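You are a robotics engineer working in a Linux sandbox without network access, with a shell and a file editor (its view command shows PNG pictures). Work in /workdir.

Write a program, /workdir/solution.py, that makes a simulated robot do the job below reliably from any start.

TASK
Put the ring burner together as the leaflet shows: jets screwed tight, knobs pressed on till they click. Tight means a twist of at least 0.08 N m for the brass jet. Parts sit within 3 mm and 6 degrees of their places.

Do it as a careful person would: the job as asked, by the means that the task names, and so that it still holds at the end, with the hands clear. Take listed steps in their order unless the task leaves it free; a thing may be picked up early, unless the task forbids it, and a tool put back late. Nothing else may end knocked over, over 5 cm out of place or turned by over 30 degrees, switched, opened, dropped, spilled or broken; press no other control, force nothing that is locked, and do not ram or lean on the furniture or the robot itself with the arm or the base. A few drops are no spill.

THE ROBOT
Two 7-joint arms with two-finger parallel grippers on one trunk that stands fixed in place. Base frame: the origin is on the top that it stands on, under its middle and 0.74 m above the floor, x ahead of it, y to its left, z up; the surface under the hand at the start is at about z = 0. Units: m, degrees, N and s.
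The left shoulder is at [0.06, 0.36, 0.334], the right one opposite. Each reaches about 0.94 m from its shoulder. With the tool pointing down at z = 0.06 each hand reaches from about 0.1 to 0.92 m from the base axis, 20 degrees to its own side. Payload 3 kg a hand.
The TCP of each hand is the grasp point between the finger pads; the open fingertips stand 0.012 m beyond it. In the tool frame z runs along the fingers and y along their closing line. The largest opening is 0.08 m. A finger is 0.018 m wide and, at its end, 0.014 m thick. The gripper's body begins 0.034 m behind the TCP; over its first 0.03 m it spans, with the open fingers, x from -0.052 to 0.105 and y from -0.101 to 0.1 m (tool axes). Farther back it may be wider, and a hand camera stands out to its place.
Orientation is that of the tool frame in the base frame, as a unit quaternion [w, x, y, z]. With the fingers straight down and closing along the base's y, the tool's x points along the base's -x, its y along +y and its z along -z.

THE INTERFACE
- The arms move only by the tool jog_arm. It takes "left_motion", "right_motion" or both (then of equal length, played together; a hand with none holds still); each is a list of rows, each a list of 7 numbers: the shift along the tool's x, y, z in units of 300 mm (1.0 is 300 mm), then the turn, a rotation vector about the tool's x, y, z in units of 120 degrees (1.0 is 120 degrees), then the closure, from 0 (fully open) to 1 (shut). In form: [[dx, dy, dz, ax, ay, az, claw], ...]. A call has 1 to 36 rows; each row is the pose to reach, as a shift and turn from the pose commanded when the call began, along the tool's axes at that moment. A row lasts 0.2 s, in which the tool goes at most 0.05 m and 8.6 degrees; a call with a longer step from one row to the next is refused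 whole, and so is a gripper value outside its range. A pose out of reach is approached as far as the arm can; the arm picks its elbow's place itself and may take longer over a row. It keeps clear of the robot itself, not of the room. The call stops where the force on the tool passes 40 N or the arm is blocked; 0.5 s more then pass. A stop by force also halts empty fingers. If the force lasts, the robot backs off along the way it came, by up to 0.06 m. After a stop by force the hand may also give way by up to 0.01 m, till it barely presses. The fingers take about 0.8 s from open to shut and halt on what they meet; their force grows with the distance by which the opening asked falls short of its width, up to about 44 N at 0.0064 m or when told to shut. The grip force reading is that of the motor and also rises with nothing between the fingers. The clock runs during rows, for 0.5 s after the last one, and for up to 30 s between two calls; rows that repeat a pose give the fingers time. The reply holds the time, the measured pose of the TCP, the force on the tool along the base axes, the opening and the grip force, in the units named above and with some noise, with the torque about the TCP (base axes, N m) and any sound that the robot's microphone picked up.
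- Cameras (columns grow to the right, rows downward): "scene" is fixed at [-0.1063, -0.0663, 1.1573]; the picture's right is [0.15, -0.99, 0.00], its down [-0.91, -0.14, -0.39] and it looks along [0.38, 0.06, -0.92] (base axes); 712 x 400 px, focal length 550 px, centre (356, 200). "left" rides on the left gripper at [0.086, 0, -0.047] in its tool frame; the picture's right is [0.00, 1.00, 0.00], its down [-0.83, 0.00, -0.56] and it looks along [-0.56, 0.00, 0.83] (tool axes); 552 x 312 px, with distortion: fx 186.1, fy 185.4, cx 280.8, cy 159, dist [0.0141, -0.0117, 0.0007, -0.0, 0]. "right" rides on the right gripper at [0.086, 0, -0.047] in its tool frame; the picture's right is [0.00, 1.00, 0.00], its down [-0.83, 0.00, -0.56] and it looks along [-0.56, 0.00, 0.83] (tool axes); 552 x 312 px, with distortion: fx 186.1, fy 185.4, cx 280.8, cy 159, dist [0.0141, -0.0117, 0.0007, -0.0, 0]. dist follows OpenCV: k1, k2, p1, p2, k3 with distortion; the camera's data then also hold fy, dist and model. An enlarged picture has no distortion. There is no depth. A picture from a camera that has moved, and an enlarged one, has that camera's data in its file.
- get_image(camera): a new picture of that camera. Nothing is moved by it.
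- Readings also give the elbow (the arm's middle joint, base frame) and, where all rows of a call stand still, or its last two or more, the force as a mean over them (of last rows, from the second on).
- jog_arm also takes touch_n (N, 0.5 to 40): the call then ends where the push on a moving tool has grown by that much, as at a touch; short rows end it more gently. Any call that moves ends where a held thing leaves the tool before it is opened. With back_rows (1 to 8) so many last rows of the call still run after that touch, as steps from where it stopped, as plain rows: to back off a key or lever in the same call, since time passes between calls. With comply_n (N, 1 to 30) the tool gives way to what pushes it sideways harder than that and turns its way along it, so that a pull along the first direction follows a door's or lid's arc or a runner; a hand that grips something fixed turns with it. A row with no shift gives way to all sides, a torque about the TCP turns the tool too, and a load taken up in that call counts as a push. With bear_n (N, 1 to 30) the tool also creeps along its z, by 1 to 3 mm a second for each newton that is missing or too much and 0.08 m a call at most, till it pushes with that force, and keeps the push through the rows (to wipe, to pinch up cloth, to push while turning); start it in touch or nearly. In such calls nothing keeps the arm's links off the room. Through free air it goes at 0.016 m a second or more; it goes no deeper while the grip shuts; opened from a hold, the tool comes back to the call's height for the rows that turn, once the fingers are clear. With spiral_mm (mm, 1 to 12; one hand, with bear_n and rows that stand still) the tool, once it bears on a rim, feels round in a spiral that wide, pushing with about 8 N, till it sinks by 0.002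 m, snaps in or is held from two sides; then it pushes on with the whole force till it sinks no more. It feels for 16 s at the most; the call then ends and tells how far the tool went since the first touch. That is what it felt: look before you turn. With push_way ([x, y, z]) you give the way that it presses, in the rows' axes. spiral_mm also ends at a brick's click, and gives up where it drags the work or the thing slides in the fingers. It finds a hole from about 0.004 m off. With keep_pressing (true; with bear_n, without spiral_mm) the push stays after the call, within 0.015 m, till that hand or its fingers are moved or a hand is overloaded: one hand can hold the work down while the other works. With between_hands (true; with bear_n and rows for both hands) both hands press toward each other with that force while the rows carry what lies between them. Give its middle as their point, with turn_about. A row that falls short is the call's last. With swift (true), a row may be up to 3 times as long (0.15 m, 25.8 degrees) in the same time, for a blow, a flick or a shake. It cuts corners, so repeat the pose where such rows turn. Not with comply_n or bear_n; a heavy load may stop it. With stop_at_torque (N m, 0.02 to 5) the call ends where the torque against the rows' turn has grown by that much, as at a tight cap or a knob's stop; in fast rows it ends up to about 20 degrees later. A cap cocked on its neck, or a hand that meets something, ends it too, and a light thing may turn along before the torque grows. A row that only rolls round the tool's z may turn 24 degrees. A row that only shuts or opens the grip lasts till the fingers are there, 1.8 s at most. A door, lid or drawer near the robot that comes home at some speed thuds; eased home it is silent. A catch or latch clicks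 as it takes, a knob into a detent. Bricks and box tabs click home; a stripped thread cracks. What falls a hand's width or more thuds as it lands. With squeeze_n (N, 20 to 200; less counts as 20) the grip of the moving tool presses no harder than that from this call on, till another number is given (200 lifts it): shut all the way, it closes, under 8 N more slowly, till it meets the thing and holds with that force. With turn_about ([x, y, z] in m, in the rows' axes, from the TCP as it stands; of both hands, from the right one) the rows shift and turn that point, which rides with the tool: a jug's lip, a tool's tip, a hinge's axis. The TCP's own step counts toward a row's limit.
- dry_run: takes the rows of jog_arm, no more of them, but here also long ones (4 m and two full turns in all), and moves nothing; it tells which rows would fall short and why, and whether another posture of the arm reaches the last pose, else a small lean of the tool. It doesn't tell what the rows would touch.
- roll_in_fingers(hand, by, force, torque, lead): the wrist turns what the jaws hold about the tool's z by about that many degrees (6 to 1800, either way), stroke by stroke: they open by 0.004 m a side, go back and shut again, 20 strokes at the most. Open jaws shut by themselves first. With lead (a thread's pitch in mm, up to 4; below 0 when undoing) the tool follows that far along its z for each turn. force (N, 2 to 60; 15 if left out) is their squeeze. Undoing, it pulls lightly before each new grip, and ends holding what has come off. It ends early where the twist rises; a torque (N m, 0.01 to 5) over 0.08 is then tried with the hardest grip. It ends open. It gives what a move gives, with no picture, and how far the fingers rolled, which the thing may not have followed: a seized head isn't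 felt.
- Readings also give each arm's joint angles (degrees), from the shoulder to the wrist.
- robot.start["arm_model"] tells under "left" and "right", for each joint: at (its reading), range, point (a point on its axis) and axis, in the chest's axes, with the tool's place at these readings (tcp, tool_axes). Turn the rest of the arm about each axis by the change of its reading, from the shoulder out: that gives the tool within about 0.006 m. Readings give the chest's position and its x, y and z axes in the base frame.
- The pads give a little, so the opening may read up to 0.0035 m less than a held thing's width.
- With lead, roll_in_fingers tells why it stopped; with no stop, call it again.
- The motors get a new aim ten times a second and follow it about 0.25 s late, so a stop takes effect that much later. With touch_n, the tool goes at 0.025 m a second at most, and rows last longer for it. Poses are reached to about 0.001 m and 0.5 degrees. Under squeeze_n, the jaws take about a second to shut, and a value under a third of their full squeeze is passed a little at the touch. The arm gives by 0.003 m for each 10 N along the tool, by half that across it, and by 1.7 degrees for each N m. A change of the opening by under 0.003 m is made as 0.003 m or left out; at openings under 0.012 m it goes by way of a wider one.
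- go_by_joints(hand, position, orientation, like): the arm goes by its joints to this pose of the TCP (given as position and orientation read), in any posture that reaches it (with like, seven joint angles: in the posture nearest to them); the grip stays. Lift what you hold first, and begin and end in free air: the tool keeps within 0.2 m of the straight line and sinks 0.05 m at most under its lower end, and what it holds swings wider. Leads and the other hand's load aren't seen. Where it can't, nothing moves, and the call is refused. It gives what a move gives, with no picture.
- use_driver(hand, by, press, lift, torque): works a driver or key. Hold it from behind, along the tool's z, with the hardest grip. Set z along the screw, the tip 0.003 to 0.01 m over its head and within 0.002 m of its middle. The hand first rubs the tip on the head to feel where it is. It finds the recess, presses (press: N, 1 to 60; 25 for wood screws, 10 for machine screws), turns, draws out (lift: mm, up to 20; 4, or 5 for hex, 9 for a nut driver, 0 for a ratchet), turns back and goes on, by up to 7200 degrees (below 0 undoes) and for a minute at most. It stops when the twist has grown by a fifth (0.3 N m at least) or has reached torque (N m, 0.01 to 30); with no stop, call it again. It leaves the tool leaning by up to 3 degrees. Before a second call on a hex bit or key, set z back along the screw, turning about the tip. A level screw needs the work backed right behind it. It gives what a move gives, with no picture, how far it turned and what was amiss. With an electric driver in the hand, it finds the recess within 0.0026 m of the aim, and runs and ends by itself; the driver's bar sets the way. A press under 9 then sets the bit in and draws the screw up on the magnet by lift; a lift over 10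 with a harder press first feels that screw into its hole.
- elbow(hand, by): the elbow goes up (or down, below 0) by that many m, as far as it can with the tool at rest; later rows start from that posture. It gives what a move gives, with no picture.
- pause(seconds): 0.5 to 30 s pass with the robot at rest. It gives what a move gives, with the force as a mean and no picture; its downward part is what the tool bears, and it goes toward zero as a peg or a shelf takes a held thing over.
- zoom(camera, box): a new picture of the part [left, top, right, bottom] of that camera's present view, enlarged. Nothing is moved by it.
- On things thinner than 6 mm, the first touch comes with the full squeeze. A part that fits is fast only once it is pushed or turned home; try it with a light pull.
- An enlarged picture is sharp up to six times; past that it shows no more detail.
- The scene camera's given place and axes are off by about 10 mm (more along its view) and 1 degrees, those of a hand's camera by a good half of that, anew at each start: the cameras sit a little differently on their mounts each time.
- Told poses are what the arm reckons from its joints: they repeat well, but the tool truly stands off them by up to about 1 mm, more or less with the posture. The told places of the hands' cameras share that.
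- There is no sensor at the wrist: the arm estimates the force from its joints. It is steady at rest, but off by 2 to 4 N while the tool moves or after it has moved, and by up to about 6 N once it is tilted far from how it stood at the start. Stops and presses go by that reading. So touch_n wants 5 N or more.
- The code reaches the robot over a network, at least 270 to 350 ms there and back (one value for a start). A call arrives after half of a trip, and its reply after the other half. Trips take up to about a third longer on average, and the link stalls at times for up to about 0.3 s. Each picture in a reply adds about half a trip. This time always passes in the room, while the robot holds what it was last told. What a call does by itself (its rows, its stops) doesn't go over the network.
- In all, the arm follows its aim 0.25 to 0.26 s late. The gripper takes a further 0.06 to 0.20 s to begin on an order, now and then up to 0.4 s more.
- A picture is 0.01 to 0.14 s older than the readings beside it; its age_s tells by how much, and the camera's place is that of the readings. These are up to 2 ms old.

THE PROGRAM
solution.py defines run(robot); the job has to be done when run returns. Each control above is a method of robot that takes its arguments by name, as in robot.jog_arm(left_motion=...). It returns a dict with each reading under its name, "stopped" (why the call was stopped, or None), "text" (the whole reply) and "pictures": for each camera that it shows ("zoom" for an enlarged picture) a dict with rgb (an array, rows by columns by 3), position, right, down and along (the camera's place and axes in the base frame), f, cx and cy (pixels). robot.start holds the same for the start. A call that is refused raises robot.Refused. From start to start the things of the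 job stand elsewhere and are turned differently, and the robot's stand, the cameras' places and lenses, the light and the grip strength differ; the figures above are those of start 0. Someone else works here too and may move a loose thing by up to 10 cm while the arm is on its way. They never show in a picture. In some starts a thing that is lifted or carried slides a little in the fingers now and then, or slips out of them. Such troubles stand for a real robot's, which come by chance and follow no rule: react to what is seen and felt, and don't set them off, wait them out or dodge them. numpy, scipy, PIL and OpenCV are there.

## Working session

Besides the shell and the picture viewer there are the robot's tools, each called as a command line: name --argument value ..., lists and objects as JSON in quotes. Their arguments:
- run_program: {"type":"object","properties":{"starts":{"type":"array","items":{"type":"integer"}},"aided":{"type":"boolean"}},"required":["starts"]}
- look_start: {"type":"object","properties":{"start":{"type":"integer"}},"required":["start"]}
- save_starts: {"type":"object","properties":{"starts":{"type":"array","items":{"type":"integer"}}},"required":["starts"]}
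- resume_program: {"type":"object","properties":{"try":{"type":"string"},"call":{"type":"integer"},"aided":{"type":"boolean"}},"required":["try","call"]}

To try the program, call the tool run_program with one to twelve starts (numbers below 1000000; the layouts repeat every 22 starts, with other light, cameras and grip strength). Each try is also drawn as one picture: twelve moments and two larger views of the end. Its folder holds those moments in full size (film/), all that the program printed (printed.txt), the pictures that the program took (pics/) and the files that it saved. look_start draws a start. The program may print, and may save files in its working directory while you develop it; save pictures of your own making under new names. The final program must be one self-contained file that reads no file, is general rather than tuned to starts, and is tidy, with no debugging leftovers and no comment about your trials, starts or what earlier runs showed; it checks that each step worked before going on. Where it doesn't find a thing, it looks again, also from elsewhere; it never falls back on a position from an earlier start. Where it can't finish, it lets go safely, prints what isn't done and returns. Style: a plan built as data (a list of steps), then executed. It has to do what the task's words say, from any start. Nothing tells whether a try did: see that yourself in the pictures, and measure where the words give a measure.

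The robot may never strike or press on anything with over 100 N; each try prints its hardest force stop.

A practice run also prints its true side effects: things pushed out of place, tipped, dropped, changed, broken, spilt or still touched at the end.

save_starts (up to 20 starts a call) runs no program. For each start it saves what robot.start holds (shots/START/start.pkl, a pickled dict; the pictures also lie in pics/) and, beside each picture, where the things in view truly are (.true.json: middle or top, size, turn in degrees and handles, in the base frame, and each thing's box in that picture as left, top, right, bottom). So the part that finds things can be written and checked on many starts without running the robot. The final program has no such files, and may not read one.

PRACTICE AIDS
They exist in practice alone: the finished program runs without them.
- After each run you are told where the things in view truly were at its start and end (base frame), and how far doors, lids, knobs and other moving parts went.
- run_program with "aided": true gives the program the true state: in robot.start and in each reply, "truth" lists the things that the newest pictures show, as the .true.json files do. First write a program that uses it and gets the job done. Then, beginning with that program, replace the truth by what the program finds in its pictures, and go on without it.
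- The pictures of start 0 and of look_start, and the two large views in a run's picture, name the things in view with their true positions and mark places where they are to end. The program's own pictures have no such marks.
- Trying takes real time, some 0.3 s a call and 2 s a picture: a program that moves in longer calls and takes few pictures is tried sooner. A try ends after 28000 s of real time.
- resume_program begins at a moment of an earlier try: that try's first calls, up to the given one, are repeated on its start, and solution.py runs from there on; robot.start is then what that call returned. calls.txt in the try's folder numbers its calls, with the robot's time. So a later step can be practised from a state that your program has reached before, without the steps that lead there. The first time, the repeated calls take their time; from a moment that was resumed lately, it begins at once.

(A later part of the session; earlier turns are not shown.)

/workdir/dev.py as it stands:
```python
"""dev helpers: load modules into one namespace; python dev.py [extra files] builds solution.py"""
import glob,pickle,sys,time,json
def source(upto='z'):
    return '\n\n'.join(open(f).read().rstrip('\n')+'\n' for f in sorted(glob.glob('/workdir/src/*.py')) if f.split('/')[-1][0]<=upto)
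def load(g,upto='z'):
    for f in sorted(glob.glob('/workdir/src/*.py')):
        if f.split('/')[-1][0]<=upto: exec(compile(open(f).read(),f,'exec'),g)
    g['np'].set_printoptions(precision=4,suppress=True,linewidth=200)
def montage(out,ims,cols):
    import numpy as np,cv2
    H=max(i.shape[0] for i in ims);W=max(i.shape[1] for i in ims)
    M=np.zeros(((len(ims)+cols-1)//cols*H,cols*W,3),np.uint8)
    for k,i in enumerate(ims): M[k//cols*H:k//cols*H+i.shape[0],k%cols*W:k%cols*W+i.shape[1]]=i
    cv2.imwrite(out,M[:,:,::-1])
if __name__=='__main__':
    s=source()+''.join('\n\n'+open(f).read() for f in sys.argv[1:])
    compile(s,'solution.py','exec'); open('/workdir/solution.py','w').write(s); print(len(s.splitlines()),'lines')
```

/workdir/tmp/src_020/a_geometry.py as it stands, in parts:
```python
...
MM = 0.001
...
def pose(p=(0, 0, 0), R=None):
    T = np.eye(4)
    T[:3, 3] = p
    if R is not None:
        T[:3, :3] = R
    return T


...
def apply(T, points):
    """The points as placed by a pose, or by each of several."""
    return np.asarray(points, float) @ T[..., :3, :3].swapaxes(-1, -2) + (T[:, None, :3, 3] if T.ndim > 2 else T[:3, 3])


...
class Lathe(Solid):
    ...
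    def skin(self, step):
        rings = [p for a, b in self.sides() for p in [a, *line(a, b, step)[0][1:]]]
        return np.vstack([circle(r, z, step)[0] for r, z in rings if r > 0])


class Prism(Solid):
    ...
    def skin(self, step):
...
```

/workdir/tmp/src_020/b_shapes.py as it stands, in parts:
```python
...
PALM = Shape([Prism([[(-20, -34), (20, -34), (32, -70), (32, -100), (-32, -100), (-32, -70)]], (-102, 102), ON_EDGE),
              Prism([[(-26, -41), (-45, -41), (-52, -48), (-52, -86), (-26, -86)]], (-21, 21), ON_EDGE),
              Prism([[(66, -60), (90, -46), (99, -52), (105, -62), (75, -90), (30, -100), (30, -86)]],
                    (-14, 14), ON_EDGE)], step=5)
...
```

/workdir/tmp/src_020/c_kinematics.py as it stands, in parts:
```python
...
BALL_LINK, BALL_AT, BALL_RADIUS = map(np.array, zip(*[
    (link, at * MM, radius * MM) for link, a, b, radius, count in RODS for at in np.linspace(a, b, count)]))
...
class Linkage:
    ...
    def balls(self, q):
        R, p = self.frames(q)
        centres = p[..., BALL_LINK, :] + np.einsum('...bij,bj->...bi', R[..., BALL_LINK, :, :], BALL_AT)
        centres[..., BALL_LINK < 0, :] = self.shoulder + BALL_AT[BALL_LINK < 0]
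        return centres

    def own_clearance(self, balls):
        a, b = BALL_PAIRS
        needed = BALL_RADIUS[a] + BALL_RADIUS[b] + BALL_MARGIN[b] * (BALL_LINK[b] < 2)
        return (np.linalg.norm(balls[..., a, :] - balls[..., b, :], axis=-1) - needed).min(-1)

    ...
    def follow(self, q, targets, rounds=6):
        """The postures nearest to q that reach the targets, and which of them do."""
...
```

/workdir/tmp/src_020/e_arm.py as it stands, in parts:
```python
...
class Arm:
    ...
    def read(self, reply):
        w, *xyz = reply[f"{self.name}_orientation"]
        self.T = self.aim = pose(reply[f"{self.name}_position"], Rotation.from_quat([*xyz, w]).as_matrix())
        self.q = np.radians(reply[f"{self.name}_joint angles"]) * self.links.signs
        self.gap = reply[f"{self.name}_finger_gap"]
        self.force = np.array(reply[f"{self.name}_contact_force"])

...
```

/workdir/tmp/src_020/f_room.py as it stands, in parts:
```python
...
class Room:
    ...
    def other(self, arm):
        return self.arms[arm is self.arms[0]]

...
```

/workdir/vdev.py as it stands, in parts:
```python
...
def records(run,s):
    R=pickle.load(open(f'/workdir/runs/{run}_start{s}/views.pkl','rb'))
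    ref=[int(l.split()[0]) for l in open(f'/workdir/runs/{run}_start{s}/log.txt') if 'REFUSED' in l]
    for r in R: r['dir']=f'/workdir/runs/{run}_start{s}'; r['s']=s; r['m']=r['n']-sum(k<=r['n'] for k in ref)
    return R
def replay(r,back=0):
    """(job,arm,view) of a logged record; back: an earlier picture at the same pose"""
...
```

```bash
cd /workdir && export OMP_NUM_THREADS=1 OPENBLAS_NUM_THREADS=1; ./lg 020 44 176 500 | grep "= spot\|= plan\|! " | cut -c1-150 | uniq | head -40; ./vw 020 44:180,225,431,468
```

```text
180 504.2 = spot (496.5 -209.5 18.6) t90.3 no truth near
185 514.5 ! the jet slipped out of the fingers
221 557.5 = plan right cost 14.3 final (519.9 -156.4 24.7) tilt -5 gap 27 q [30, 19, -6, 140, -1, 17, 26]
225 597.1 = spot (512.8 -148.9 19.6) t90.1 no truth near
225 597.1 = plan none
225 597.1 ! the fingers can't get at that jet
225 597.1 = plan none
225 597.1 ! the fingers can't get at a jet
329 779.3 ! no jet was found
397 914.0 = plan none
397 914.0 = plan right cost 3.4 final (550.6 -459.6 33.3) tilt -1 gap 55 q [-9, 17, -2, 139, 0, 21, -38]
401 943.9 = spot (520.5 -394.7 10.1) t0.2 err (-0.5 1.3 -0.0) true tilt 0
417 973.4 = spot (420.4 -280.4 10.1) t0.1 err (-0.5 1.6 0.0) true tilt 0
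417 973.4 = plan right cost 25.7 final (572.6 -425.4 15.9) tilt -14 gap 27 q [51, 42, -53, 124, 33, 43, 105]
431 1005.3 ! the jet is not where it was
431 1005.3 = spot None 
431 1005.3 ! the jet is not where it was
464 1044.5 = plan right cost 6.2 final (520.1 -157.1 24.0) tilt 0 gap 27 q [24, 20, 0, 136, 0, 24, 24]
468 1084.0 = spot (512.9 -149.0 19.9) t90.2 no truth near
468 1084.0 = plan none
468 1084.0 ! the fingers can't get at that jet
468 1084.0 = plan none
468 1084.0 ! the fingers can't get at a jet
```

View /workdir/tmp/v.png

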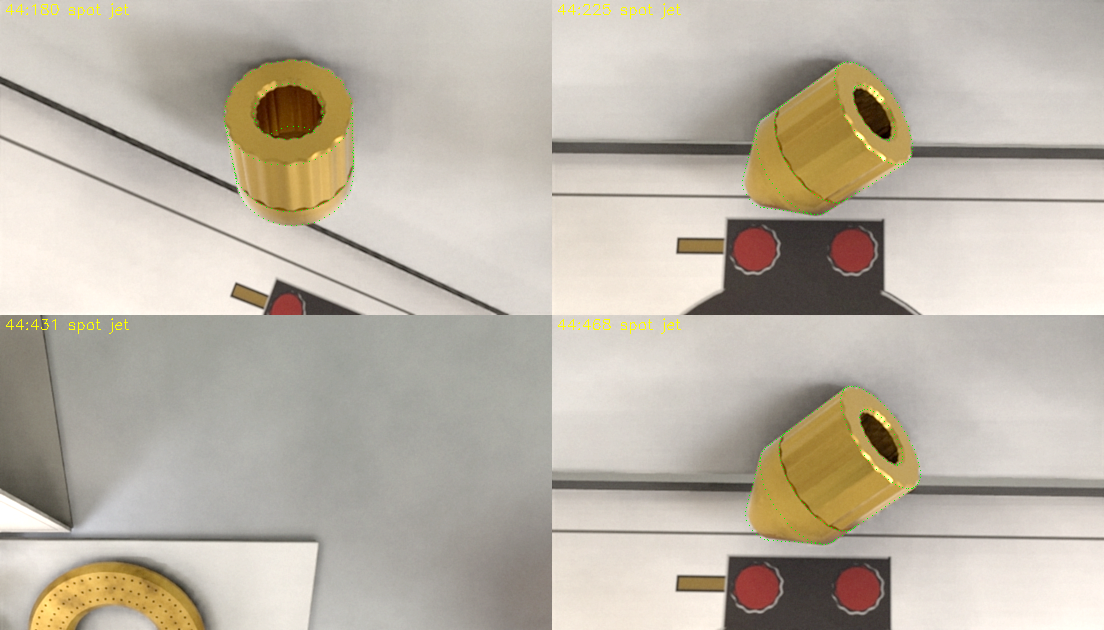

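```bash
cd /workdir && export OMP_NUM_THREADS=1 OPENBLAS_NUM_THREADS=1; W=230 ./lg 020 58 676 700 | cut -c1-230; ./lg 020 58 700 860 | grep "= spot\|= plan\|! " | cut -c1-150 | uniq | head -50; ./vw 020 58:685,732,781,844
```

```text
676 1512.8 . jog_ l 4 (229.3 -270.9 82.7) t15 F [1, -1, 0] g41.0 
677 1514.6 . jog_ l 5 (229.1 -270.7 123.0) t15 F [0, -1, 0] g41.0 
677 1514.6 > check right knob
679 1514.6 = frame share 0.54/286
679 1514.6 = seat off (-0.3 -0.9 0.1)
680 1514.6 = check (-0.1 -0.8 0.5) (237.3 -269.8 46.5) t0.4 
680 1514.6 < cpu fit_part 36
680 1514.6 > fit_part left knob
680 1514.6 = plan left cost 22.2 final (175.3 -281.8 29.3) tilt -18 gap 38 q [-51, 39, -27, 114, -1, 19, 84]
680 1514.6 < cpu taking 19
681 1537.0 . jog_ l 3 (228.6 -269.6 182.8) t15 F [0, 0, -1] g41.0 
682 1538.5 . jog_ l 1 (228.4 -269.7 183.1) t15 F [0, 0, 0] g37.8 
683 1540.6 . go_b l (175.6 -282.0 189.1) t21 F [1, 1, -1] g37.8 q46,27,34,115,4,30,-82 off2 
684 1543.0 . jog_ l 8 (175.2 -281.9 89.6) t21 F [0, 0, 2] g37.8 left hand out of reach, approached as far as the arm can: row 8 (row 8: the arm would meet the robot's body; short by 0.005 m and 0.0 degrees)
684 1543.0 ! the left arm did not arrive (out of reach)
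684 1543.0 < cpu fit_part 19
684 1543.0 > fit_part left knob
684 1543.0 = plan left cost 45.3 final (175.3 -281.8 29.3) tilt -18 gap 38 q [-51, 39, -27, 114, -1, 19, 84]
684 1543.0 < cpu taking 19
685 1543.0 = spot (177.1 -286.3 6.1) t19.0 
685 1543.0 > grasp
686 1565.6 . jog_ l 1 (175.2 -281.8 89.7) t21 F [1, 0, 2] g37.8 left hand out of reach, approached as far as the arm can: row 1 (row 1: the arm would meet the robot's body; short by 0.005 m and 1.0 degrees)
686 1565.6 ! the left arm did not arrive (out of reach)
686 1565.6 ! the left arm did not arrive (out of reach)
686 1565.6 < cpu fit_part 21
686 1565.6 > fit_part left knob
686 1565.6 = plan none
686 1565.6 < cpu taking 76
686 1565.6 ! the fingers can't get at a knob
686 1565.6 < cpu fit_part 76
686 1565.6 > fit_part left knob
686 1565.6 > take_stock
687 1597.4 . jog_ l 5 (174.1 -281.0 189.1) t21 F [1, 0, 0] g37.8 
688 1598.8 . jog_ l 1 (174.4 -281.1 188.9) t21 F [1, 0, 0] g79.7 
689 1601.6 . go_b l (502.7 89.8 233.4) t12 F [1, 0, 1] g79.7 q15,0,18,136,-16,38,-81 off3 
690 1604.4 . go_b l (420.8 508.5 276.0) t30 F [1, 1, 2] g79.7 q-20,-26,8,157,-36,47,-79 off1 
695 1609.7 . go_b l (420.5 289.6 276.1) t30 F [2, 0, 1] g79.7 q28,-20,-4,149,-31,68,-50 off0 
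700 1614.4 . go_b l (420.3 68.8 276.5) t30 F [1, 1, 0] g79.7 q79,2,-32,123,-19,78,-36 off14 
722 1636.0 = plan left cost 20.8 final (173.2 -283.7 26.4) tilt -18 gap 44 q [-53, 39, -26, 114, -1, 18, 82]
728 1668.8 ! the left arm did not arrive (out of reach)
728 1668.8 = plan left cost 23.9 final (173.1 -285.4 30.5) tilt -26 gap 44 q [-47, 47, -33, 97, -1, 50, 109]
732 1680.9 = spot (173.1 -288.1 4.3) t16.1 
732 1680.9 = plan left cost 55.3 final (176.3 -294.0 31.3) tilt -21 gap 59 q [-49, 41, -30, 110, -1, 22, 85]
736 1718.8 ! the left arm did not arrive (out of reach)
736 1718.8 = plan none
736 1718.8 ! the fingers can't get at a knob
771 1789.3 = plan left cost 20.9 final (173.3 -283.5 26.3) tilt -18 gap 44 q [-52, 39, -27, 114, -1, 18, 82]
777 1828.9 ! the left arm did not arrive (out of reach)
777 1828.9 = plan left cost 24.0 final (173.3 -285.2 30.4) tilt -26 gap 44 q [-46, 47, -33, 96, -1, 50, 109]
781 1841.9 = spot (173.5 -286.0 4.1) t16.3 
781 1841.9 = plan left cost 47.2 final (169.2 -284.7 28.9) tilt -21 gap 44 q [-48, 38, -29, 117, -2, 15, 79]
785 1856.7 = spot (177.2 -286.7 6.2) t18.9 
787 1859.3 ! the left arm can't reach the knob
787 1859.3 = plan left cost 24.4 final (173.1 -286.6 31.1) tilt -26 gap 44 q [-47, 47, -33, 96, -1, 51, 109]
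791 1872.0 = spot (173.7 -285.7 4.5) t16.5 
791 1872.0 = plan left cost 19.5 final (174.1 -285.7 27.5) tilt -24 gap 38 q [-48, 46, -32, 99, -1, 45, 103]
792 1872.0 = spot (173.5 -285.7 4.3) t16.4 
794 1900.4 ! the left arm did not arrive (out of reach)
794 1900.4 = plan left cost 44.6 final (173.9 -285.7 27.4) tilt -24 gap 38 q [-48, 46, -32, 99, -1, 45, 104]
795 1900.4 = spot (173.7 -285.7 4.5) t16.4 
796 1921.9 ! the left arm did not arrive (out of reach)
796 1921.9 = plan none
796 1921.9 ! the fingers can't get at a knob
831 1992.9 = plan left cost 20.8 final (175.1 -284.4 22.3) tilt -22 gap 44 q [-46, 44, -32, 106, -2, 33, 99]
844 2040.9 = spot (176.1 -286.9 5.2) t18.1 
853 2057.4 ! the fingers did not get round the knob
```

View /workdir/tmp/v.png

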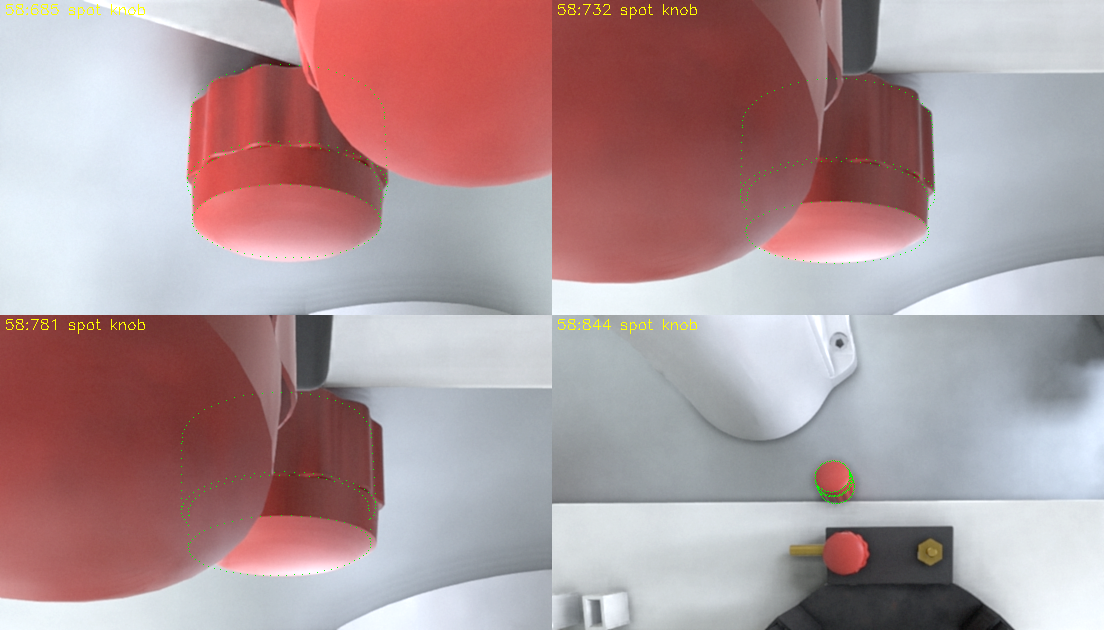

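```bash
cd /workdir && export OMP_NUM_THREADS=1 OPENBLAS_NUM_THREADS=1; cat tmp/t38.py; cat src/c_kinematics.py; grep -h "would meet" runs/0{17,18,19,20}*/log.txt | sed 's/  */ /g' | cut -c1-210 | sed 's/left hand out of reach, approached as far as the arm can//; s/right hand out of reach, approached as far as the arm can//' | head -40
```

```text
exec(open('/workdir/vdev.py').read())
def show(run,s,n,final):
    r=[x for x in records(run,s) if x['n']==n and x['tag']=='spot'][0]; job,arm,v=replay(r); room=job.room
    T=pose(np.array(final)*MM,r['T'][:3,:3]); K=inverse(T)@r['pose']
    print(s,n,'axis in tool',(apply(K,[(0,0,0),(0,0,.0133),(0,0,.0198)])*1000).round(1).tolist())
    names={id(v):k for k,v in globals().items() if isinstance(v,Shape)}
    q=arm.links.follow(arm.q[None],T[None])[0][0]; B=arm.links.balls(q)
    for sh,U in room.bodies():
        P=np.vstack([PALM.skin(4*MM),finger_points(arm.gap)]); d=sh.distance(apply(inverse(U)@T,P)); db=sh.distance(apply(inverse(U),B))-BALL_RADIUS; db[(BALL_LINK<1)|HAND_BALLS]=1
        if min(d.min(),db.min())<0.02: print('  ',names[id(sh)],U[:3,3].round(3),'hand',round(d.min()*1000,1),(P[d.argmin()]*1000).round(),'link',round(db.min()*1000,1),BALL_LINK[db.argmin()],BALL_AT[db.argmin()])
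    print('  arm clear',room.arm_clearance(arm,q[None],room.other(arm).q))
show('019',36,723,(169.3,-274.1,35.0))
show('019',33,612,(169.3,-271.7,67.6))
# ---------------------------------------------------------------- kinematics

JOINT_OFFSETS = np.array([(0, 0, 0), (0, 0, 0), (0, 0, 0), (82.5, 0, 316), (-82.5, 0, 384), (0, 0, 0),
                          (-88, 0, 0)]) * MM
TOOL_LENGTH = 207 * MM
# Rods that cover the arm: link (-1 is the foot), both ends and radius in mm, number of balls.
RODS = [(-1, (0, 0, -290), (0, 0, -210), 72, 3), (-1, (-85, 0, -290), (-50, 0, -255), 70, 2),
        (0, (0, 0, -140), (0, -25, -70), 58, 2), (0, (0, -70, 0), (0, 70, 0), 58, 4),
        (1, (0, 25, 70), (0, 0, 210), 57, 4), (2, (50, 35, 265), (50, 35, 265), 57, 1),
        (3, (0, -58, 0), (0, 58, 0), 55, 3), (3, (-50, -35, 50), (-82.5, 0, 100), 57, 2),
        (4, (0, 0, -240), (0, -10, -190), 55, 2), (4, (0, -45, -145), (0, -85, -50), 38, 4),
        (4, (0, 0, 0), (0, -80, 0), 50, 3), (5, (-45, 0, -10), (-45, 0, -10), 58, 1),
        (6, (0, 0, -42), (0, 0, 75), 47, 4), (6, (0, -72, 140), (0, 72, 140), 38, 5),
        (6, (-32, 0, 143), (55, 0, 128), 27, 3), (6, (88, 0, 147), (88, 0, 147), 20, 1),
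        (6, (0, -45, 195), (0, 45, 195), 20, 4)]
BALL_LINK, BALL_AT, BALL_RADIUS = map(np.array, zip(*[
    (link, at * MM, radius * MM) for link, a, b, radius, count in RODS for at in np.linspace(a, b, count)]))
HAND_BALLS = (BALL_LINK == 6) & (BALL_AT[:, 2] > 0.1)
# How far the robot itself keeps a hand or an arm from each ball of another limb.
BALL_MARGIN = np.where(BALL_LINK < 0, 0, np.where(BALL_AT[:, 2] < -60 * MM, 7 * MM, 14 * MM))
UPPER_BALLS = (BALL_LINK >= 0) & (BALL_LINK <= 4)
BALL_PAIRS = np.nonzero((BALL_LINK[:, None] - BALL_LINK >= 4) & (BALL_LINK < 2)
                        | HAND_BALLS[:, None] & (BALL_LINK >= 2) & (BALL_LINK <= 4))
# The turns of the wrist about the tool's axis, away from the shoulder's direction, at which postures are sought.
WRIST_TURNS = np.radians([0, 180, *np.outer((1, -1), (8, 16, 26, 38, 52, 68, 85, 105, 125, 145, 163)).ravel()])


def about(axis, radians):
    return Rotation.from_rotvec(np.multiply.outer(radians.ravel(), axis)).as_matrix().reshape(*radians.shape, 3, 3)


class Linkage:
    """One arm's kinematics. Joint angles are in radians and count alike for both arms."""

    def __init__(self, model, chest):
        self.shoulder = np.array(chest) + model['point'][0]
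        self.signs = np.where(np.arange(7) % 2, 1, np.sign(model['axis'][0][2]))
        self.low, self.high = np.sort(np.radians(model['range']) * self.signs[:, None], axis=1).T
        self.side = np.sign(self.shoulder[1])

    def frames(self, q):
        R = np.broadcast_to(np.eye(3), q.shape[:-1] + (3, 3))
        p = np.broadcast_to(self.shoulder, q.shape[:-1] + (3,))
        turns, places = [], []
        for joint, offset in enumerate(JOINT_OFFSETS):
            p = p + R @ offset
            a, b = (2, 0) if joint % 2 else (0, 1)
            cos, sin = np.cos(q[..., joint, None]), np.sin(q[..., joint, None])
            before, R = R, R.copy()
            R[..., a] = cos * before[..., a] + sin * before[..., b]
            R[..., b] = cos * before[..., b] - sin * before[..., a]
            turns.append(R)
            places.append(p)
        return np.stack(turns, -3), np.stack(places, -2)

    def tool(self, q):
        R, p = self.frames(q)
        T = np.tile(np.eye(4), q.shape[:-1] + (1, 1))
        T[..., :3, :3], T[..., :3, 3] = R[..., 6, :, :], p[..., 6, :] + TOOL_LENGTH * R[..., 6, :, 2]
        return T

    def balls(self, q):
        R, p = self.frames(q)
        centres = p[..., BALL_LINK, :] + np.einsum('...bij,bj->...bi', R[..., BALL_LINK, :, :], BALL_AT)
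        centres[..., BALL_LINK < 0, :] = self.shoulder + BALL_AT[BALL_LINK < 0]
        return centres

    def own_clearance(self, balls):
        a, b = BALL_PAIRS
        needed = BALL_RADIUS[a] + BALL_RADIUS[b] + BALL_MARGIN[b] * (BALL_LINK[b] < 2)
        return (np.linalg.norm(balls[..., a, :] - balls[..., b, :], axis=-1) - needed).min(-1)

    def play(self, q):
        """How far the nearest joint is from its stop, in degrees."""
        return np.degrees(np.minimum(q - self.low, self.high - q).min(-1))

    def follow(self, q, targets, rounds=6):
        """The postures nearest to q that reach the targets, and which of them do."""
        free = True
        for _ in range(rounds):
            R, p = self.frames(q)
            tcp = p[:, 6] + TOOL_LENGTH * R[:, 6, :, 2]
            axes = np.stack([R[:, joint, :, 1 if joint % 2 else 2] for joint in range(7)], 1)
            J = np.concatenate([np.cross(axes, tcp[:, None] - p), 0.2 * axes], 2) * free
            error = np.c_[targets[:, :3, 3] - tcp, 0.2 * spin_vector(targets[:, :3, :3] @ R[:, 6].transpose(0, 2, 1))]
            step = (J @ np.linalg.solve(J.transpose(0, 2, 1) @ J + 1e-4 * np.eye(6), error[..., None]))[..., 0]
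            step /= np.maximum(1, np.abs(step).max(1, keepdims=True) / 0.4)
            q = np.clip(q + step, self.low, self.high)
            free = ((q > self.low) & (q < self.high))[..., None]
        return q, np.linalg.norm(error, axis=1) < 0.5 * MM

    def trace(self, q, path):
        """The postures along a path of poses, or None where the arm can't follow it."""
        postures = [q]
        for target in path:
            q, reached = self.follow(postures[-1][None], target[None])
            if not reached[0]:
                return None
            postures.append(q[0])
        return np.array(postures)

    def postures(self, targets):
        """For each target a spread of postures, solved in closed form, and which of them reach it."""
        (upper_x, _, upper_z), (fore_x, _, fore_z) = JOINT_OFFSETS[3:5]
        upper, fore = np.linalg.norm(JOINT_OFFSETS[3:5], axis=1)
        R = targets[:, None, :3, :3]
        flange = np.einsum('nij,ni->nj', R[:, 0], targets[:, :3, 3] - self.shoulder) - TOOL_LENGTH * Z
        q7 = np.tile(np.pi - np.arctan2(flange[:, 1:2], flange[:, :1]) + WRIST_TURNS, 2)
        wrist = np.einsum('nkij,nj->nki', about(Z, q7), flange) - JOINT_OFFSETS[6]
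        bend = (np.sum(wrist ** 2, axis=2) - upper ** 2 - fore ** 2) / (2 * upper * fore)
        q4 = np.arctan2(upper_x, upper_z) - np.arctan2(fore_x, fore_z) + np.arccos(bend.clip(-1, 1))
        along = (fore_z + upper_x * np.sin(q4) + upper_z * np.cos(q4)) / np.hypot(wrist[..., 0], wrist[..., 2])
        q6 = np.repeat((1, -1), len(WRIST_TURNS)) * np.arccos(along.clip(-1, 1)) - np.arctan2(wrist[..., 0], wrist[..., 2])
        seen = np.einsum('nkij,nkj->nki', about(Y, q6), wrist)
        q5 = np.pi - np.arctan2(seen[..., 1], seen[..., 0])
        R = R @ about(Z, -q7) @ about(Y, -q6) @ about(Z, -q5) @ about(Y, -q4)
        q = np.stack([np.arctan2(R[..., 1, 2], R[..., 0, 2]), np.arccos(R[..., 2, 2].clip(-1, 1)),
                      np.arctan2(R[..., 2, 1], -R[..., 2, 0]), q4, q5, q6, q7], -1)
        q = np.hstack([q, q * (1, -1, 1, 1, 1, 1, 1) + (np.pi, 0, np.pi, 0, 0, 0, 0)])
        middle = (self.low + self.high) / 2
        q = middle + (q - middle + np.pi) % (2 * np.pi) - np.pi
        return q, np.tile((np.abs(bend) < 1) & (np.abs(along) < 1), 2)
 311 811.4 . jog_ l 11 (206.0 170.2 114.7) t64 F [-2, 0, -3] g46.1 : row 7 (row 7: the arm would meet the robot's body; short by 0.016 m and 0.0 degrees)
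 314 817.9 . jog_ l 11 (205.8 170.6 115.1) t64 F [-1, 1, -3] g46.1 : row 7 (row 7: the arm would meet the robot's body; short by 0.016 m and 0.0 degrees)
 317 824.2 . jog_ l 11 (206.0 170.3 115.0) t64 F [-3, -1, -4] g46.1 : row 7 (row 7: the arm would meet the robot's body; short by 0.016 m and 0.0 degrees)
 320 830.8 . jog_ l 11 (205.7 170.2 114.9) t64 F [-3, 1, -3] g46.1 : row 7 (row 7: the arm would meet the robot's body; short by 0.016 m and 0.0 degrees)
 323 837.4 . jog_ l 11 (206.2 170.4 114.7) t64 F [-1, 1, -4] g46.1 : row 7 (row 7: the arm would meet the robot's body; short by 0.016 m and 0.0 degrees)
 326 844.4 . jog_ l 11 (206.2 170.6 114.9) t64 F [-2, 2, -3] g46.1 : row 7 (row 7: the arm would meet the robot's body; short by 0.016 m and 0.0 degrees)
 329 851.0 . jog_ l 11 (205.7 170.5 114.8) t64 F [-1, 1, -4] g46.1 : row 7 (row 7: the arm would meet the robot's body; short by 0.016 m and 0.0 degrees)
 332 858.3 . jog_ l 11 (205.9 170.5 115.0) t64 F [-3, 1, -4] g46.1 : row 7 (row 7: the arm would meet the robot's body; short by 0.016 m and 0.0 degrees)
 716 1629.1 . jog_ l 8 (173.1 -283.5 90.0) t22 F [-1, 0, 3] g43.9 : row 8 (row 8: the arm would meet the robot's body; short by 0.003 m and 0.0 degrees) s
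 718 1638.4 . jog_ l 1 (173.2 -283.5 90.1) t22 F [-1, 0, 3] g43.9 : row 1 (row 1: the arm would meet the robot's body; short by 0.004 m and 2.0 degrees) s
 633 1419.6 . jog_ l 9 (179.5 -317.5 92.6) t31 F [1, 1, 1] g43.9 : row 8 (row 8: the arm would meet the robot's body; short by 0.011 m and 0.0 degrees)
 684 1543.0 . jog_ l 8 (175.2 -281.9 89.6) t21 F [0, 0, 2] g37.8 : row 8 (row 8: the arm would meet the robot's body; short by 0.005 m and 0.0 degrees)
 686 1565.6 . jog_ l 1 (175.2 -281.8 89.7) t21 F [1, 0, 2] g37.8 : row 1 (row 1: the arm would meet the robot's body; short by 0.005 m and 1.0 degrees)
 728 1668.8 . jog_ l 9 (173.7 -283.7 93.9) t20 F [1, 1, 2] g43.8 : row 8 (row 8: the arm would meet the robot's body; short by 0.009 m and 0.0 degrees)
 736 1718.8 . jog_ l 8 (176.9 -294.5 92.2) t22 F [0, 1, 3] g58.9 : row 8 (row 8: the arm would meet the robot's body; short by 0.006 m and 0.0 degrees)
 777 1828.9 . jog_ l 9 (173.9 -284.0 92.5) t21 F [1, 0, 1] g43.8 : row 8 (row 8: the arm would meet the robot's body; short by 0.008 m and 0.0 degrees)
 794 1900.4 . jog_ l 3 (173.3 -286.5 87.5) t26 F [1, 0, 2] g38.7 : row 2 (row 2: the arm would meet the robot's body; short by 0.003 m and 5.0 degrees)
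 796 1921.9 . jog_ l 2 (173.3 -286.5 87.6) t26 F [1, 0, 2] g38.7 : row 1 (row 1: the arm would meet the robot's body; short by 0.002 m and 3.0 degrees)
```

```bash
cd /workdir && export OMP_NUM_THREADS=1 OPENBLAS_NUM_THREADS=1; cat > tmp/t44.py <<'EOF'
exec(open('/workdir/vdev.py').read())
def show(run,s,n,final=None):
    r=[x for x in records(run,s) if x['n']==n and x['tag']=='spot'][0]; job,arm,v=replay(r); room=job.room; o=room.other(arm)
    T=r['T'] if final is None else pose(np.array(final)*MM,r['T'][:3,:3])
    q=arm.links.follow(arm.q[None],T[None])[0][0]; B=arm.links.balls(q); O=o.links.balls(o.q)
    D=np.linalg.norm(B[:,None]-O,axis=2)-BALL_RADIUS[:,None]-BALL_RADIUS
    print(s,n,(T[:3,3]*1000).round(),'z',T[:3,2].round(2),'x',T[:3,0].round(2),'q',np.degrees(q).round())
    for k in np.argsort(D.ravel())[:2]:
        i,j=divmod(k,len(B)); print('   other',round(D[i,j]*1000,1),BALL_LINK[i],(BALL_AT[i]*1000).round(),'|',BALL_LINK[j],(BALL_AT[j]*1000).round())
    d=np.hypot(B[:,0],B[:,1])-BALL_RADIUS; i=np.argmin(np.where(BALL_LINK>=1,d,9)); print('   trunk',round(d[i]*1000,1),BALL_LINK[i],(BALL_AT[i]*1000).round(),(B[i]*1000).round())
    P=apply(T,PALM.skin(4*MM)); d=np.hypot(*(P-o.links.shoulder)[:,:2].T); print('   palm to axis',round(d.min()*1000,1),(P[d.argmin()]*1000).round(), 'own',round(arm.links.own_clearance(B)*1000,1))
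for a in [('020',58,685),('020',58,732),('020',58,781),('020',58,785),('020',58,792),('020',58,795),('020',58,844),('019',36,723),('019',36,723,(169.3,-274.1,35.0))]: show(*a)
EOF
python tmp/t44.py; W=200 ./lg 020 58 727 734; W=200 ./lg 020 58 780 796;  W=200 ./lg 020 58 840 854
```

```text
58 685 [ 175. -282.   90.] z [-0.21 -0.28 -0.94] x [ 0.87  0.39 -0.31] q [-50.  38. -29. 114.   1.  19.  82.]
   other 36.8 6 [-32.   0. 143.] | -1 [   0.    0. -210.]
   other 46.4 4 [  0. -80.   0.] | 0 [ 0. 70.  0.]
   trunk 131.1 3 [-50. -35.  50.] [177.  65. 531.]
   palm to axis 104.2 [ 150. -307.  154.] own 53.4
58 732 [ 172. -286.   87.] z [-0.42 -0.   -0.91] x [ 0.91  0.   -0.42] q [-46.  47. -34.  97.   1.  49. 107.]
   other 30.1 6 [  0.  45. 195.] | -1 [   0.    0. -250.]
   other 31.9 6 [  0.  45. 195.] | -1 [   0.    0. -210.]
   trunk 149.9 3 [  0. -58.   0.] [172. 111. 522.]
   palm to axis 100.8 [ 146. -307.  153.] own 54.9
58 781 [ 172. -286.   87.] z [-0.43 -0.   -0.9 ] x [ 0.9   0.01 -0.43] q [-45.  48. -34.  97.   0.  50. 107.]
   other 29.6 6 [  0.  45. 195.] | -1 [   0.    0. -250.]
   other 31.7 6 [  0.  45. 195.] | -1 [   0.    0. -210.]
   trunk 150.6 3 [  0. -58.   0.] [173. 111. 521.]
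   palm to axis 100.6 [ 146. -307.  153.] own 54.9
58 785 [ 181. -268.   79.] z [-0.22 -0.31 -0.93] x [ 0.8   0.49 -0.35] q [-48.  38. -29. 117.  -2.  15.  79.]
   other 49.3 6 [-32.   0. 143.] | -1 [   0.    0. -210.]
   other 60.9 4 [  0. -80.   0.] | 0 [ 0. 70.  0.]
   trunk 134.3 4 [  0. -72. -82.] [ 137. -105.  344.]
   palm to axis 120.6 [ 160. -292.  144.] own 53.7
58 792 [ 173. -286.   87.] z [-0.44  0.01 -0.9 ] x [ 0.9  -0.01 -0.44] q [-45.  48. -34.  96.   0.  51. 108.]
   other 29.8 6 [  0.  45. 195.] | -1 [   0.    0. -250.]
   other 31.8 6 [  0.  45. 195.] | -1 [   0.    0. -210.]
   trunk 150.6 3 [  0. -58.   0.] [174. 110. 519.]
   palm to axis 101.6 [ 147. -307.  153.] own 55.1
58 795 [ 173. -286.   88.] z [-0.44  0.01 -0.9 ] x [ 0.9  -0.01 -0.44] q [-45.  48. -34.  96.   0.  51. 108.]
   other 30.1 6 [  0.  45. 195.] | -1 [   0.    0. -250.]
   other 32.0 6 [  0.  45. 195.] | -1 [   0.    0. -210.]
   trunk 150.7 3 [  0. -58.   0.] [174. 110. 519.]
   palm to axis 101.8 [ 147. -307.  153.] own 55.1
58 844 [ 278. -225.  196.] z [-0.5   0.   -0.87] x [-0.87  0.    0.5 ] q [-58.  30.  -5.  97. -25.  70. -50.]
   other 121.7 6 [ 88.   0. 147.] | 0 [ 0. 70.  0.]
   other 134.2 6 [ 88.   0. 147.] | 0 [ 0. 23.  0.]
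   trunk 128.0 3 [  0. -58.   0.] [123. 136. 570.]
   palm to axis 198.5 [ 218. -239.  302.] own 61.5
36 723 [ 164. -242.   78.] z [ 0.11 -0.62 -0.78] x [ 0.38  0.75 -0.54] q [-38.  41. -36. 116. 132.  14. -78.]
   other 57.4 6 [  0. -45. 195.] | -1 [   0.    0. -250.]
   other 59.7 6 [  0. -45. 195.] | -1 [   0.    0. -290.]
   trunk 114.8 6 [  0.   0. -42.] [135. -88. 272.]
   palm to axis 128.0 [ 119. -246.  137.] own 53.8
36 723 [ 169. -274.   35.] z [ 0.11 -0.62 -0.78] x [ 0.38  0.75 -0.54] q [-42.  50. -34. 107. 132.  15. -75.]
   other 31.9 6 [  0. -45. 195.] | -1 [   0.    0. -290.]
   other 37.5 6 [-32.   0. 143.] | -1 [   0.    0. -250.]
   trunk 138.7 6 [  0.   0. -42.] [ 141. -121.  229.]
   palm to axis 103.9 [ 125. -279.   94.] own 54.3
727 1666.4 . go_b l (173.1 -284.6 189.4) t20 F [1, 2, 0] g43.8 q48,26,31,115,4,29,-80 off1 
728 1668.8 . jog_ l 9 (173.7 -283.7 93.9) t20 F [1, 1, 2] g43.8 left hand out of reach, approached as far as the arm can: row 8 (row 8: the arm would meet the robot's body; short by 0.009 m and 0.0 de
728 1668.8 ! the left arm did not arrive (out of reach)
728 1668.8 < cpu fit_part 19
728 1668.8 > fit_part left knob
728 1668.8 = plan left cost 23.9 final (173.1 -285.4 30.5) tilt -26 gap 44 q [-47, 47, -33, 97, -1, 50, 109]
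729 1676.8 . jog_ l 5 (173.5 -284.3 189.9) t20 F [1, 0, -1] g43.8 
730 1678.5 . go_b l (174.1 -285.7 184.3) t26 F [1, 1, 0] g43.8 q43,38,38,97,3,58,-106 off2 
731 1680.9 . jog_ l 8 (172.5 -286.0 87.4) t25 F [-1, 2, 6] g43.8 
732 1680.9 = spot (173.1 -288.1 4.3) t16.1 
732 1680.9 = plan left cost 55.3 final (176.3 -294.0 31.3) tilt -21 gap 59 q [-49, 41, -30, 110, -1, 22, 85]
732 1680.9 < cpu taking 49
733 1713.2 . jog_ l 5 (174.9 -285.0 183.5) t26 F [1, 0, -1] g43.8 
734 1714.6 . jog_ l 1 (174.9 -285.2 183.2) t26 F [1, 0, -1] g58.9 
780 1841.9 . jog_ l 8 (171.9 -286.1 86.9) t26 F [-3, 1, 6] g43.8 
781 1841.9 = spot (173.5 -286.0 4.1) t16.3 
781 1841.9 = plan left cost 47.2 final (169.2 -284.7 28.9) tilt -21 gap 44 q [-48, 38, -29, 117, -2, 15, 79]
782 1852.3 . jog_ l 5 (174.1 -284.7 183.6) t26 F [0, 0, -1] g43.8 
783 1854.1 . go_b l (181.3 -267.9 189.6) t22 F [1, 0, 0] g43.8 q43,25,35,118,8,27,-80 off1 
784 1856.7 . jog_ l 9 (181.4 -267.8 79.3) t22 F [1, 1, 3] g43.8 
785 1856.7 = spot (177.2 -286.7 6.2) t18.9 
785 1856.7 > grasp
786 1859.3 . jog_ l 1 (184.5 -267.7 81.4) t22 F [0, 0, 0] g43.8 
787 1859.3 ! the left arm can't reach the knob
787 1859.3 ! the left arm can't reach the knob
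787 1859.3 < cpu fit_part 16
787 1859.3 > fit_part left knob
787 1859.3 = plan left cost 24.4 final (173.1 -286.6 31.1) tilt -26 gap 44 q [-47, 47, -33, 96, -1, 51, 109]
788 1867.6 . jog_ l 6 (184.4 -268.0 190.5) t22 F [1, 1, 0] g43.8 
789 1869.5 . go_b l (173.8 -286.7 184.7) t26 F [2, 0, 1] g43.8 q43,39,38,96,3,60,-107 off1 
790 1872.0 . jog_ l 8 (173.0 -286.5 87.3) t26 F [0, 1, 2] g43.8 
791 1872.0 = spot (173.7 -285.7 4.5) t16.5 
791 1872.0 = plan left cost 19.5 final (174.1 -285.7 27.5) tilt -24 gap 38 q [-48, 46, -32, 99, -1, 45, 103]
791 1872.0 < cpu taking 20
792 1872.0 = spot (173.5 -285.7 4.3) t16.4 
792 1872.0 > grasp
793 1899.2 . jog_ l 1 (173.3 -286.5 87.5) t26 F [1, 0, 2] g38.7 
794 1900.4 . jog_ l 3 (173.3 -286.5 87.5) t26 F [1, 0, 2] g38.7 left hand out of reach, approached as far as the arm can: row 2 (row 2: the arm would meet the robot's body; short by 0.003 m and 5.0 de
794 1900.4 ! the left arm did not arrive (out of reach)
794 1900.4 ! the left arm did not arrive (out of reach)
794 1900.4 < cpu fit_part 31
794 1900.4 > fit_part left knob
794 1900.4 = plan left cost 44.6 final (173.9 -285.7 27.4) tilt -24 gap 38 q [-48, 46, -32, 99, -1, 45, 104]
794 1900.4 < cpu taking 17
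795 1900.4 = spot (173.7 -285.7 4.5) t16.4 
795 1900.4 > grasp
796 1921.9 . jog_ l 2 (173.3 -286.5 87.6) t26 F [1, 0, 2] g38.7 left hand out of reach, approached as far as the arm can: row 1 (row 1: the arm would meet the robot's body; short by 0.002 m and 3.0 de
796 1921.9 ! the left arm did not arrive (out of reach)
796 1921.9 ! the left arm did not arrive (out of reach)
796 1921.9 < cpu fit_part 20
796 1921.9 > fit_part left knob
796 1921.9 = plan none
796 1921.9 < cpu taking 75
796 1921.9 ! the fingers can't get at a knob
796 1921.9 < cpu fit_part 75
796 1921.9 > fit_part left knob
796 1921.9 > take_stock
840 2033.9 . jog_ l 6 (177.3 -283.1 185.8) t22 F [0, 0, 0] g43.8 
841 2035.3 . jog_ l 1 (177.3 -283.1 185.9) t22 F [0, 0, 0] g79.7 
842 2038.7 . go_b l (357.4 -182.4 240.9) t12 F [0, -1, 0] g79.7 q49,20,10,105,8,60,1 off2 
843 2040.9 . go_b l (277.9 -225.2 196.3) t30 F [2, 1, 0] g79.7 q58,30,5,97,25,70,50 off0 
844 2040.9 = spot (176.1 -286.9 5.2) t18.1 
845 2044.0 . jog_ l 1 (278.1 -225.0 196.3) t30 F [2, 1, 0] g43.8 
846 2048.5 . go_b l (175.5 -284.3 187.3) t22 F [1, 2, 0] g43.8 q42,32,37,107,5,43,-98 off0 
847 2051.1 . jog_ l 9 (173.4 -284.8 78.7) t21 F [-2, 0, 6] g43.8 
847 2051.1 > grasp
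848 2052.1 . jog_ l 1 (173.0 -285.2 78.6) t22 F [-6, 3, 8] g43.8 
850 2053.9 . jog_ l 12 {'touch_n': 10} (173.9 -285.9 76.6) t20 F [0, 2, 3] g43.8 stopped in row 3 (left hand): the arm was blocked (hand on something outside); the commanded pose is now the measured o
851 2055.2 . jog_ l 11 {'touch_n': 10} (172.9 -286.0 76.6) t21 F [0, 3, 4] g43.8 stopped in row 3 (left hand): the force on the tool changed by as much as was asked (hand on the robot's body); the com
852 2056.3 . jog_ l 1 (172.5 -286.0 76.5) t21 F [-1, 2, 3] g43.8 stops so far: 1
853 2057.4 . jog_ l 1 (171.1 -286.0 77.6) t23 F [-6, 4, 6] g43.8 stops so far: 1
853 2057.4 ! the fingers did not get round the knob
853 2057.4 ! the fingers did not get round the knob
853 2057.4 < cpu fit_part 22
854 2059.4 . jog_ l 6 (177.4 -285.1 186.6) t24 F [0, 1, -2] g43.8 stops so far: 1
```

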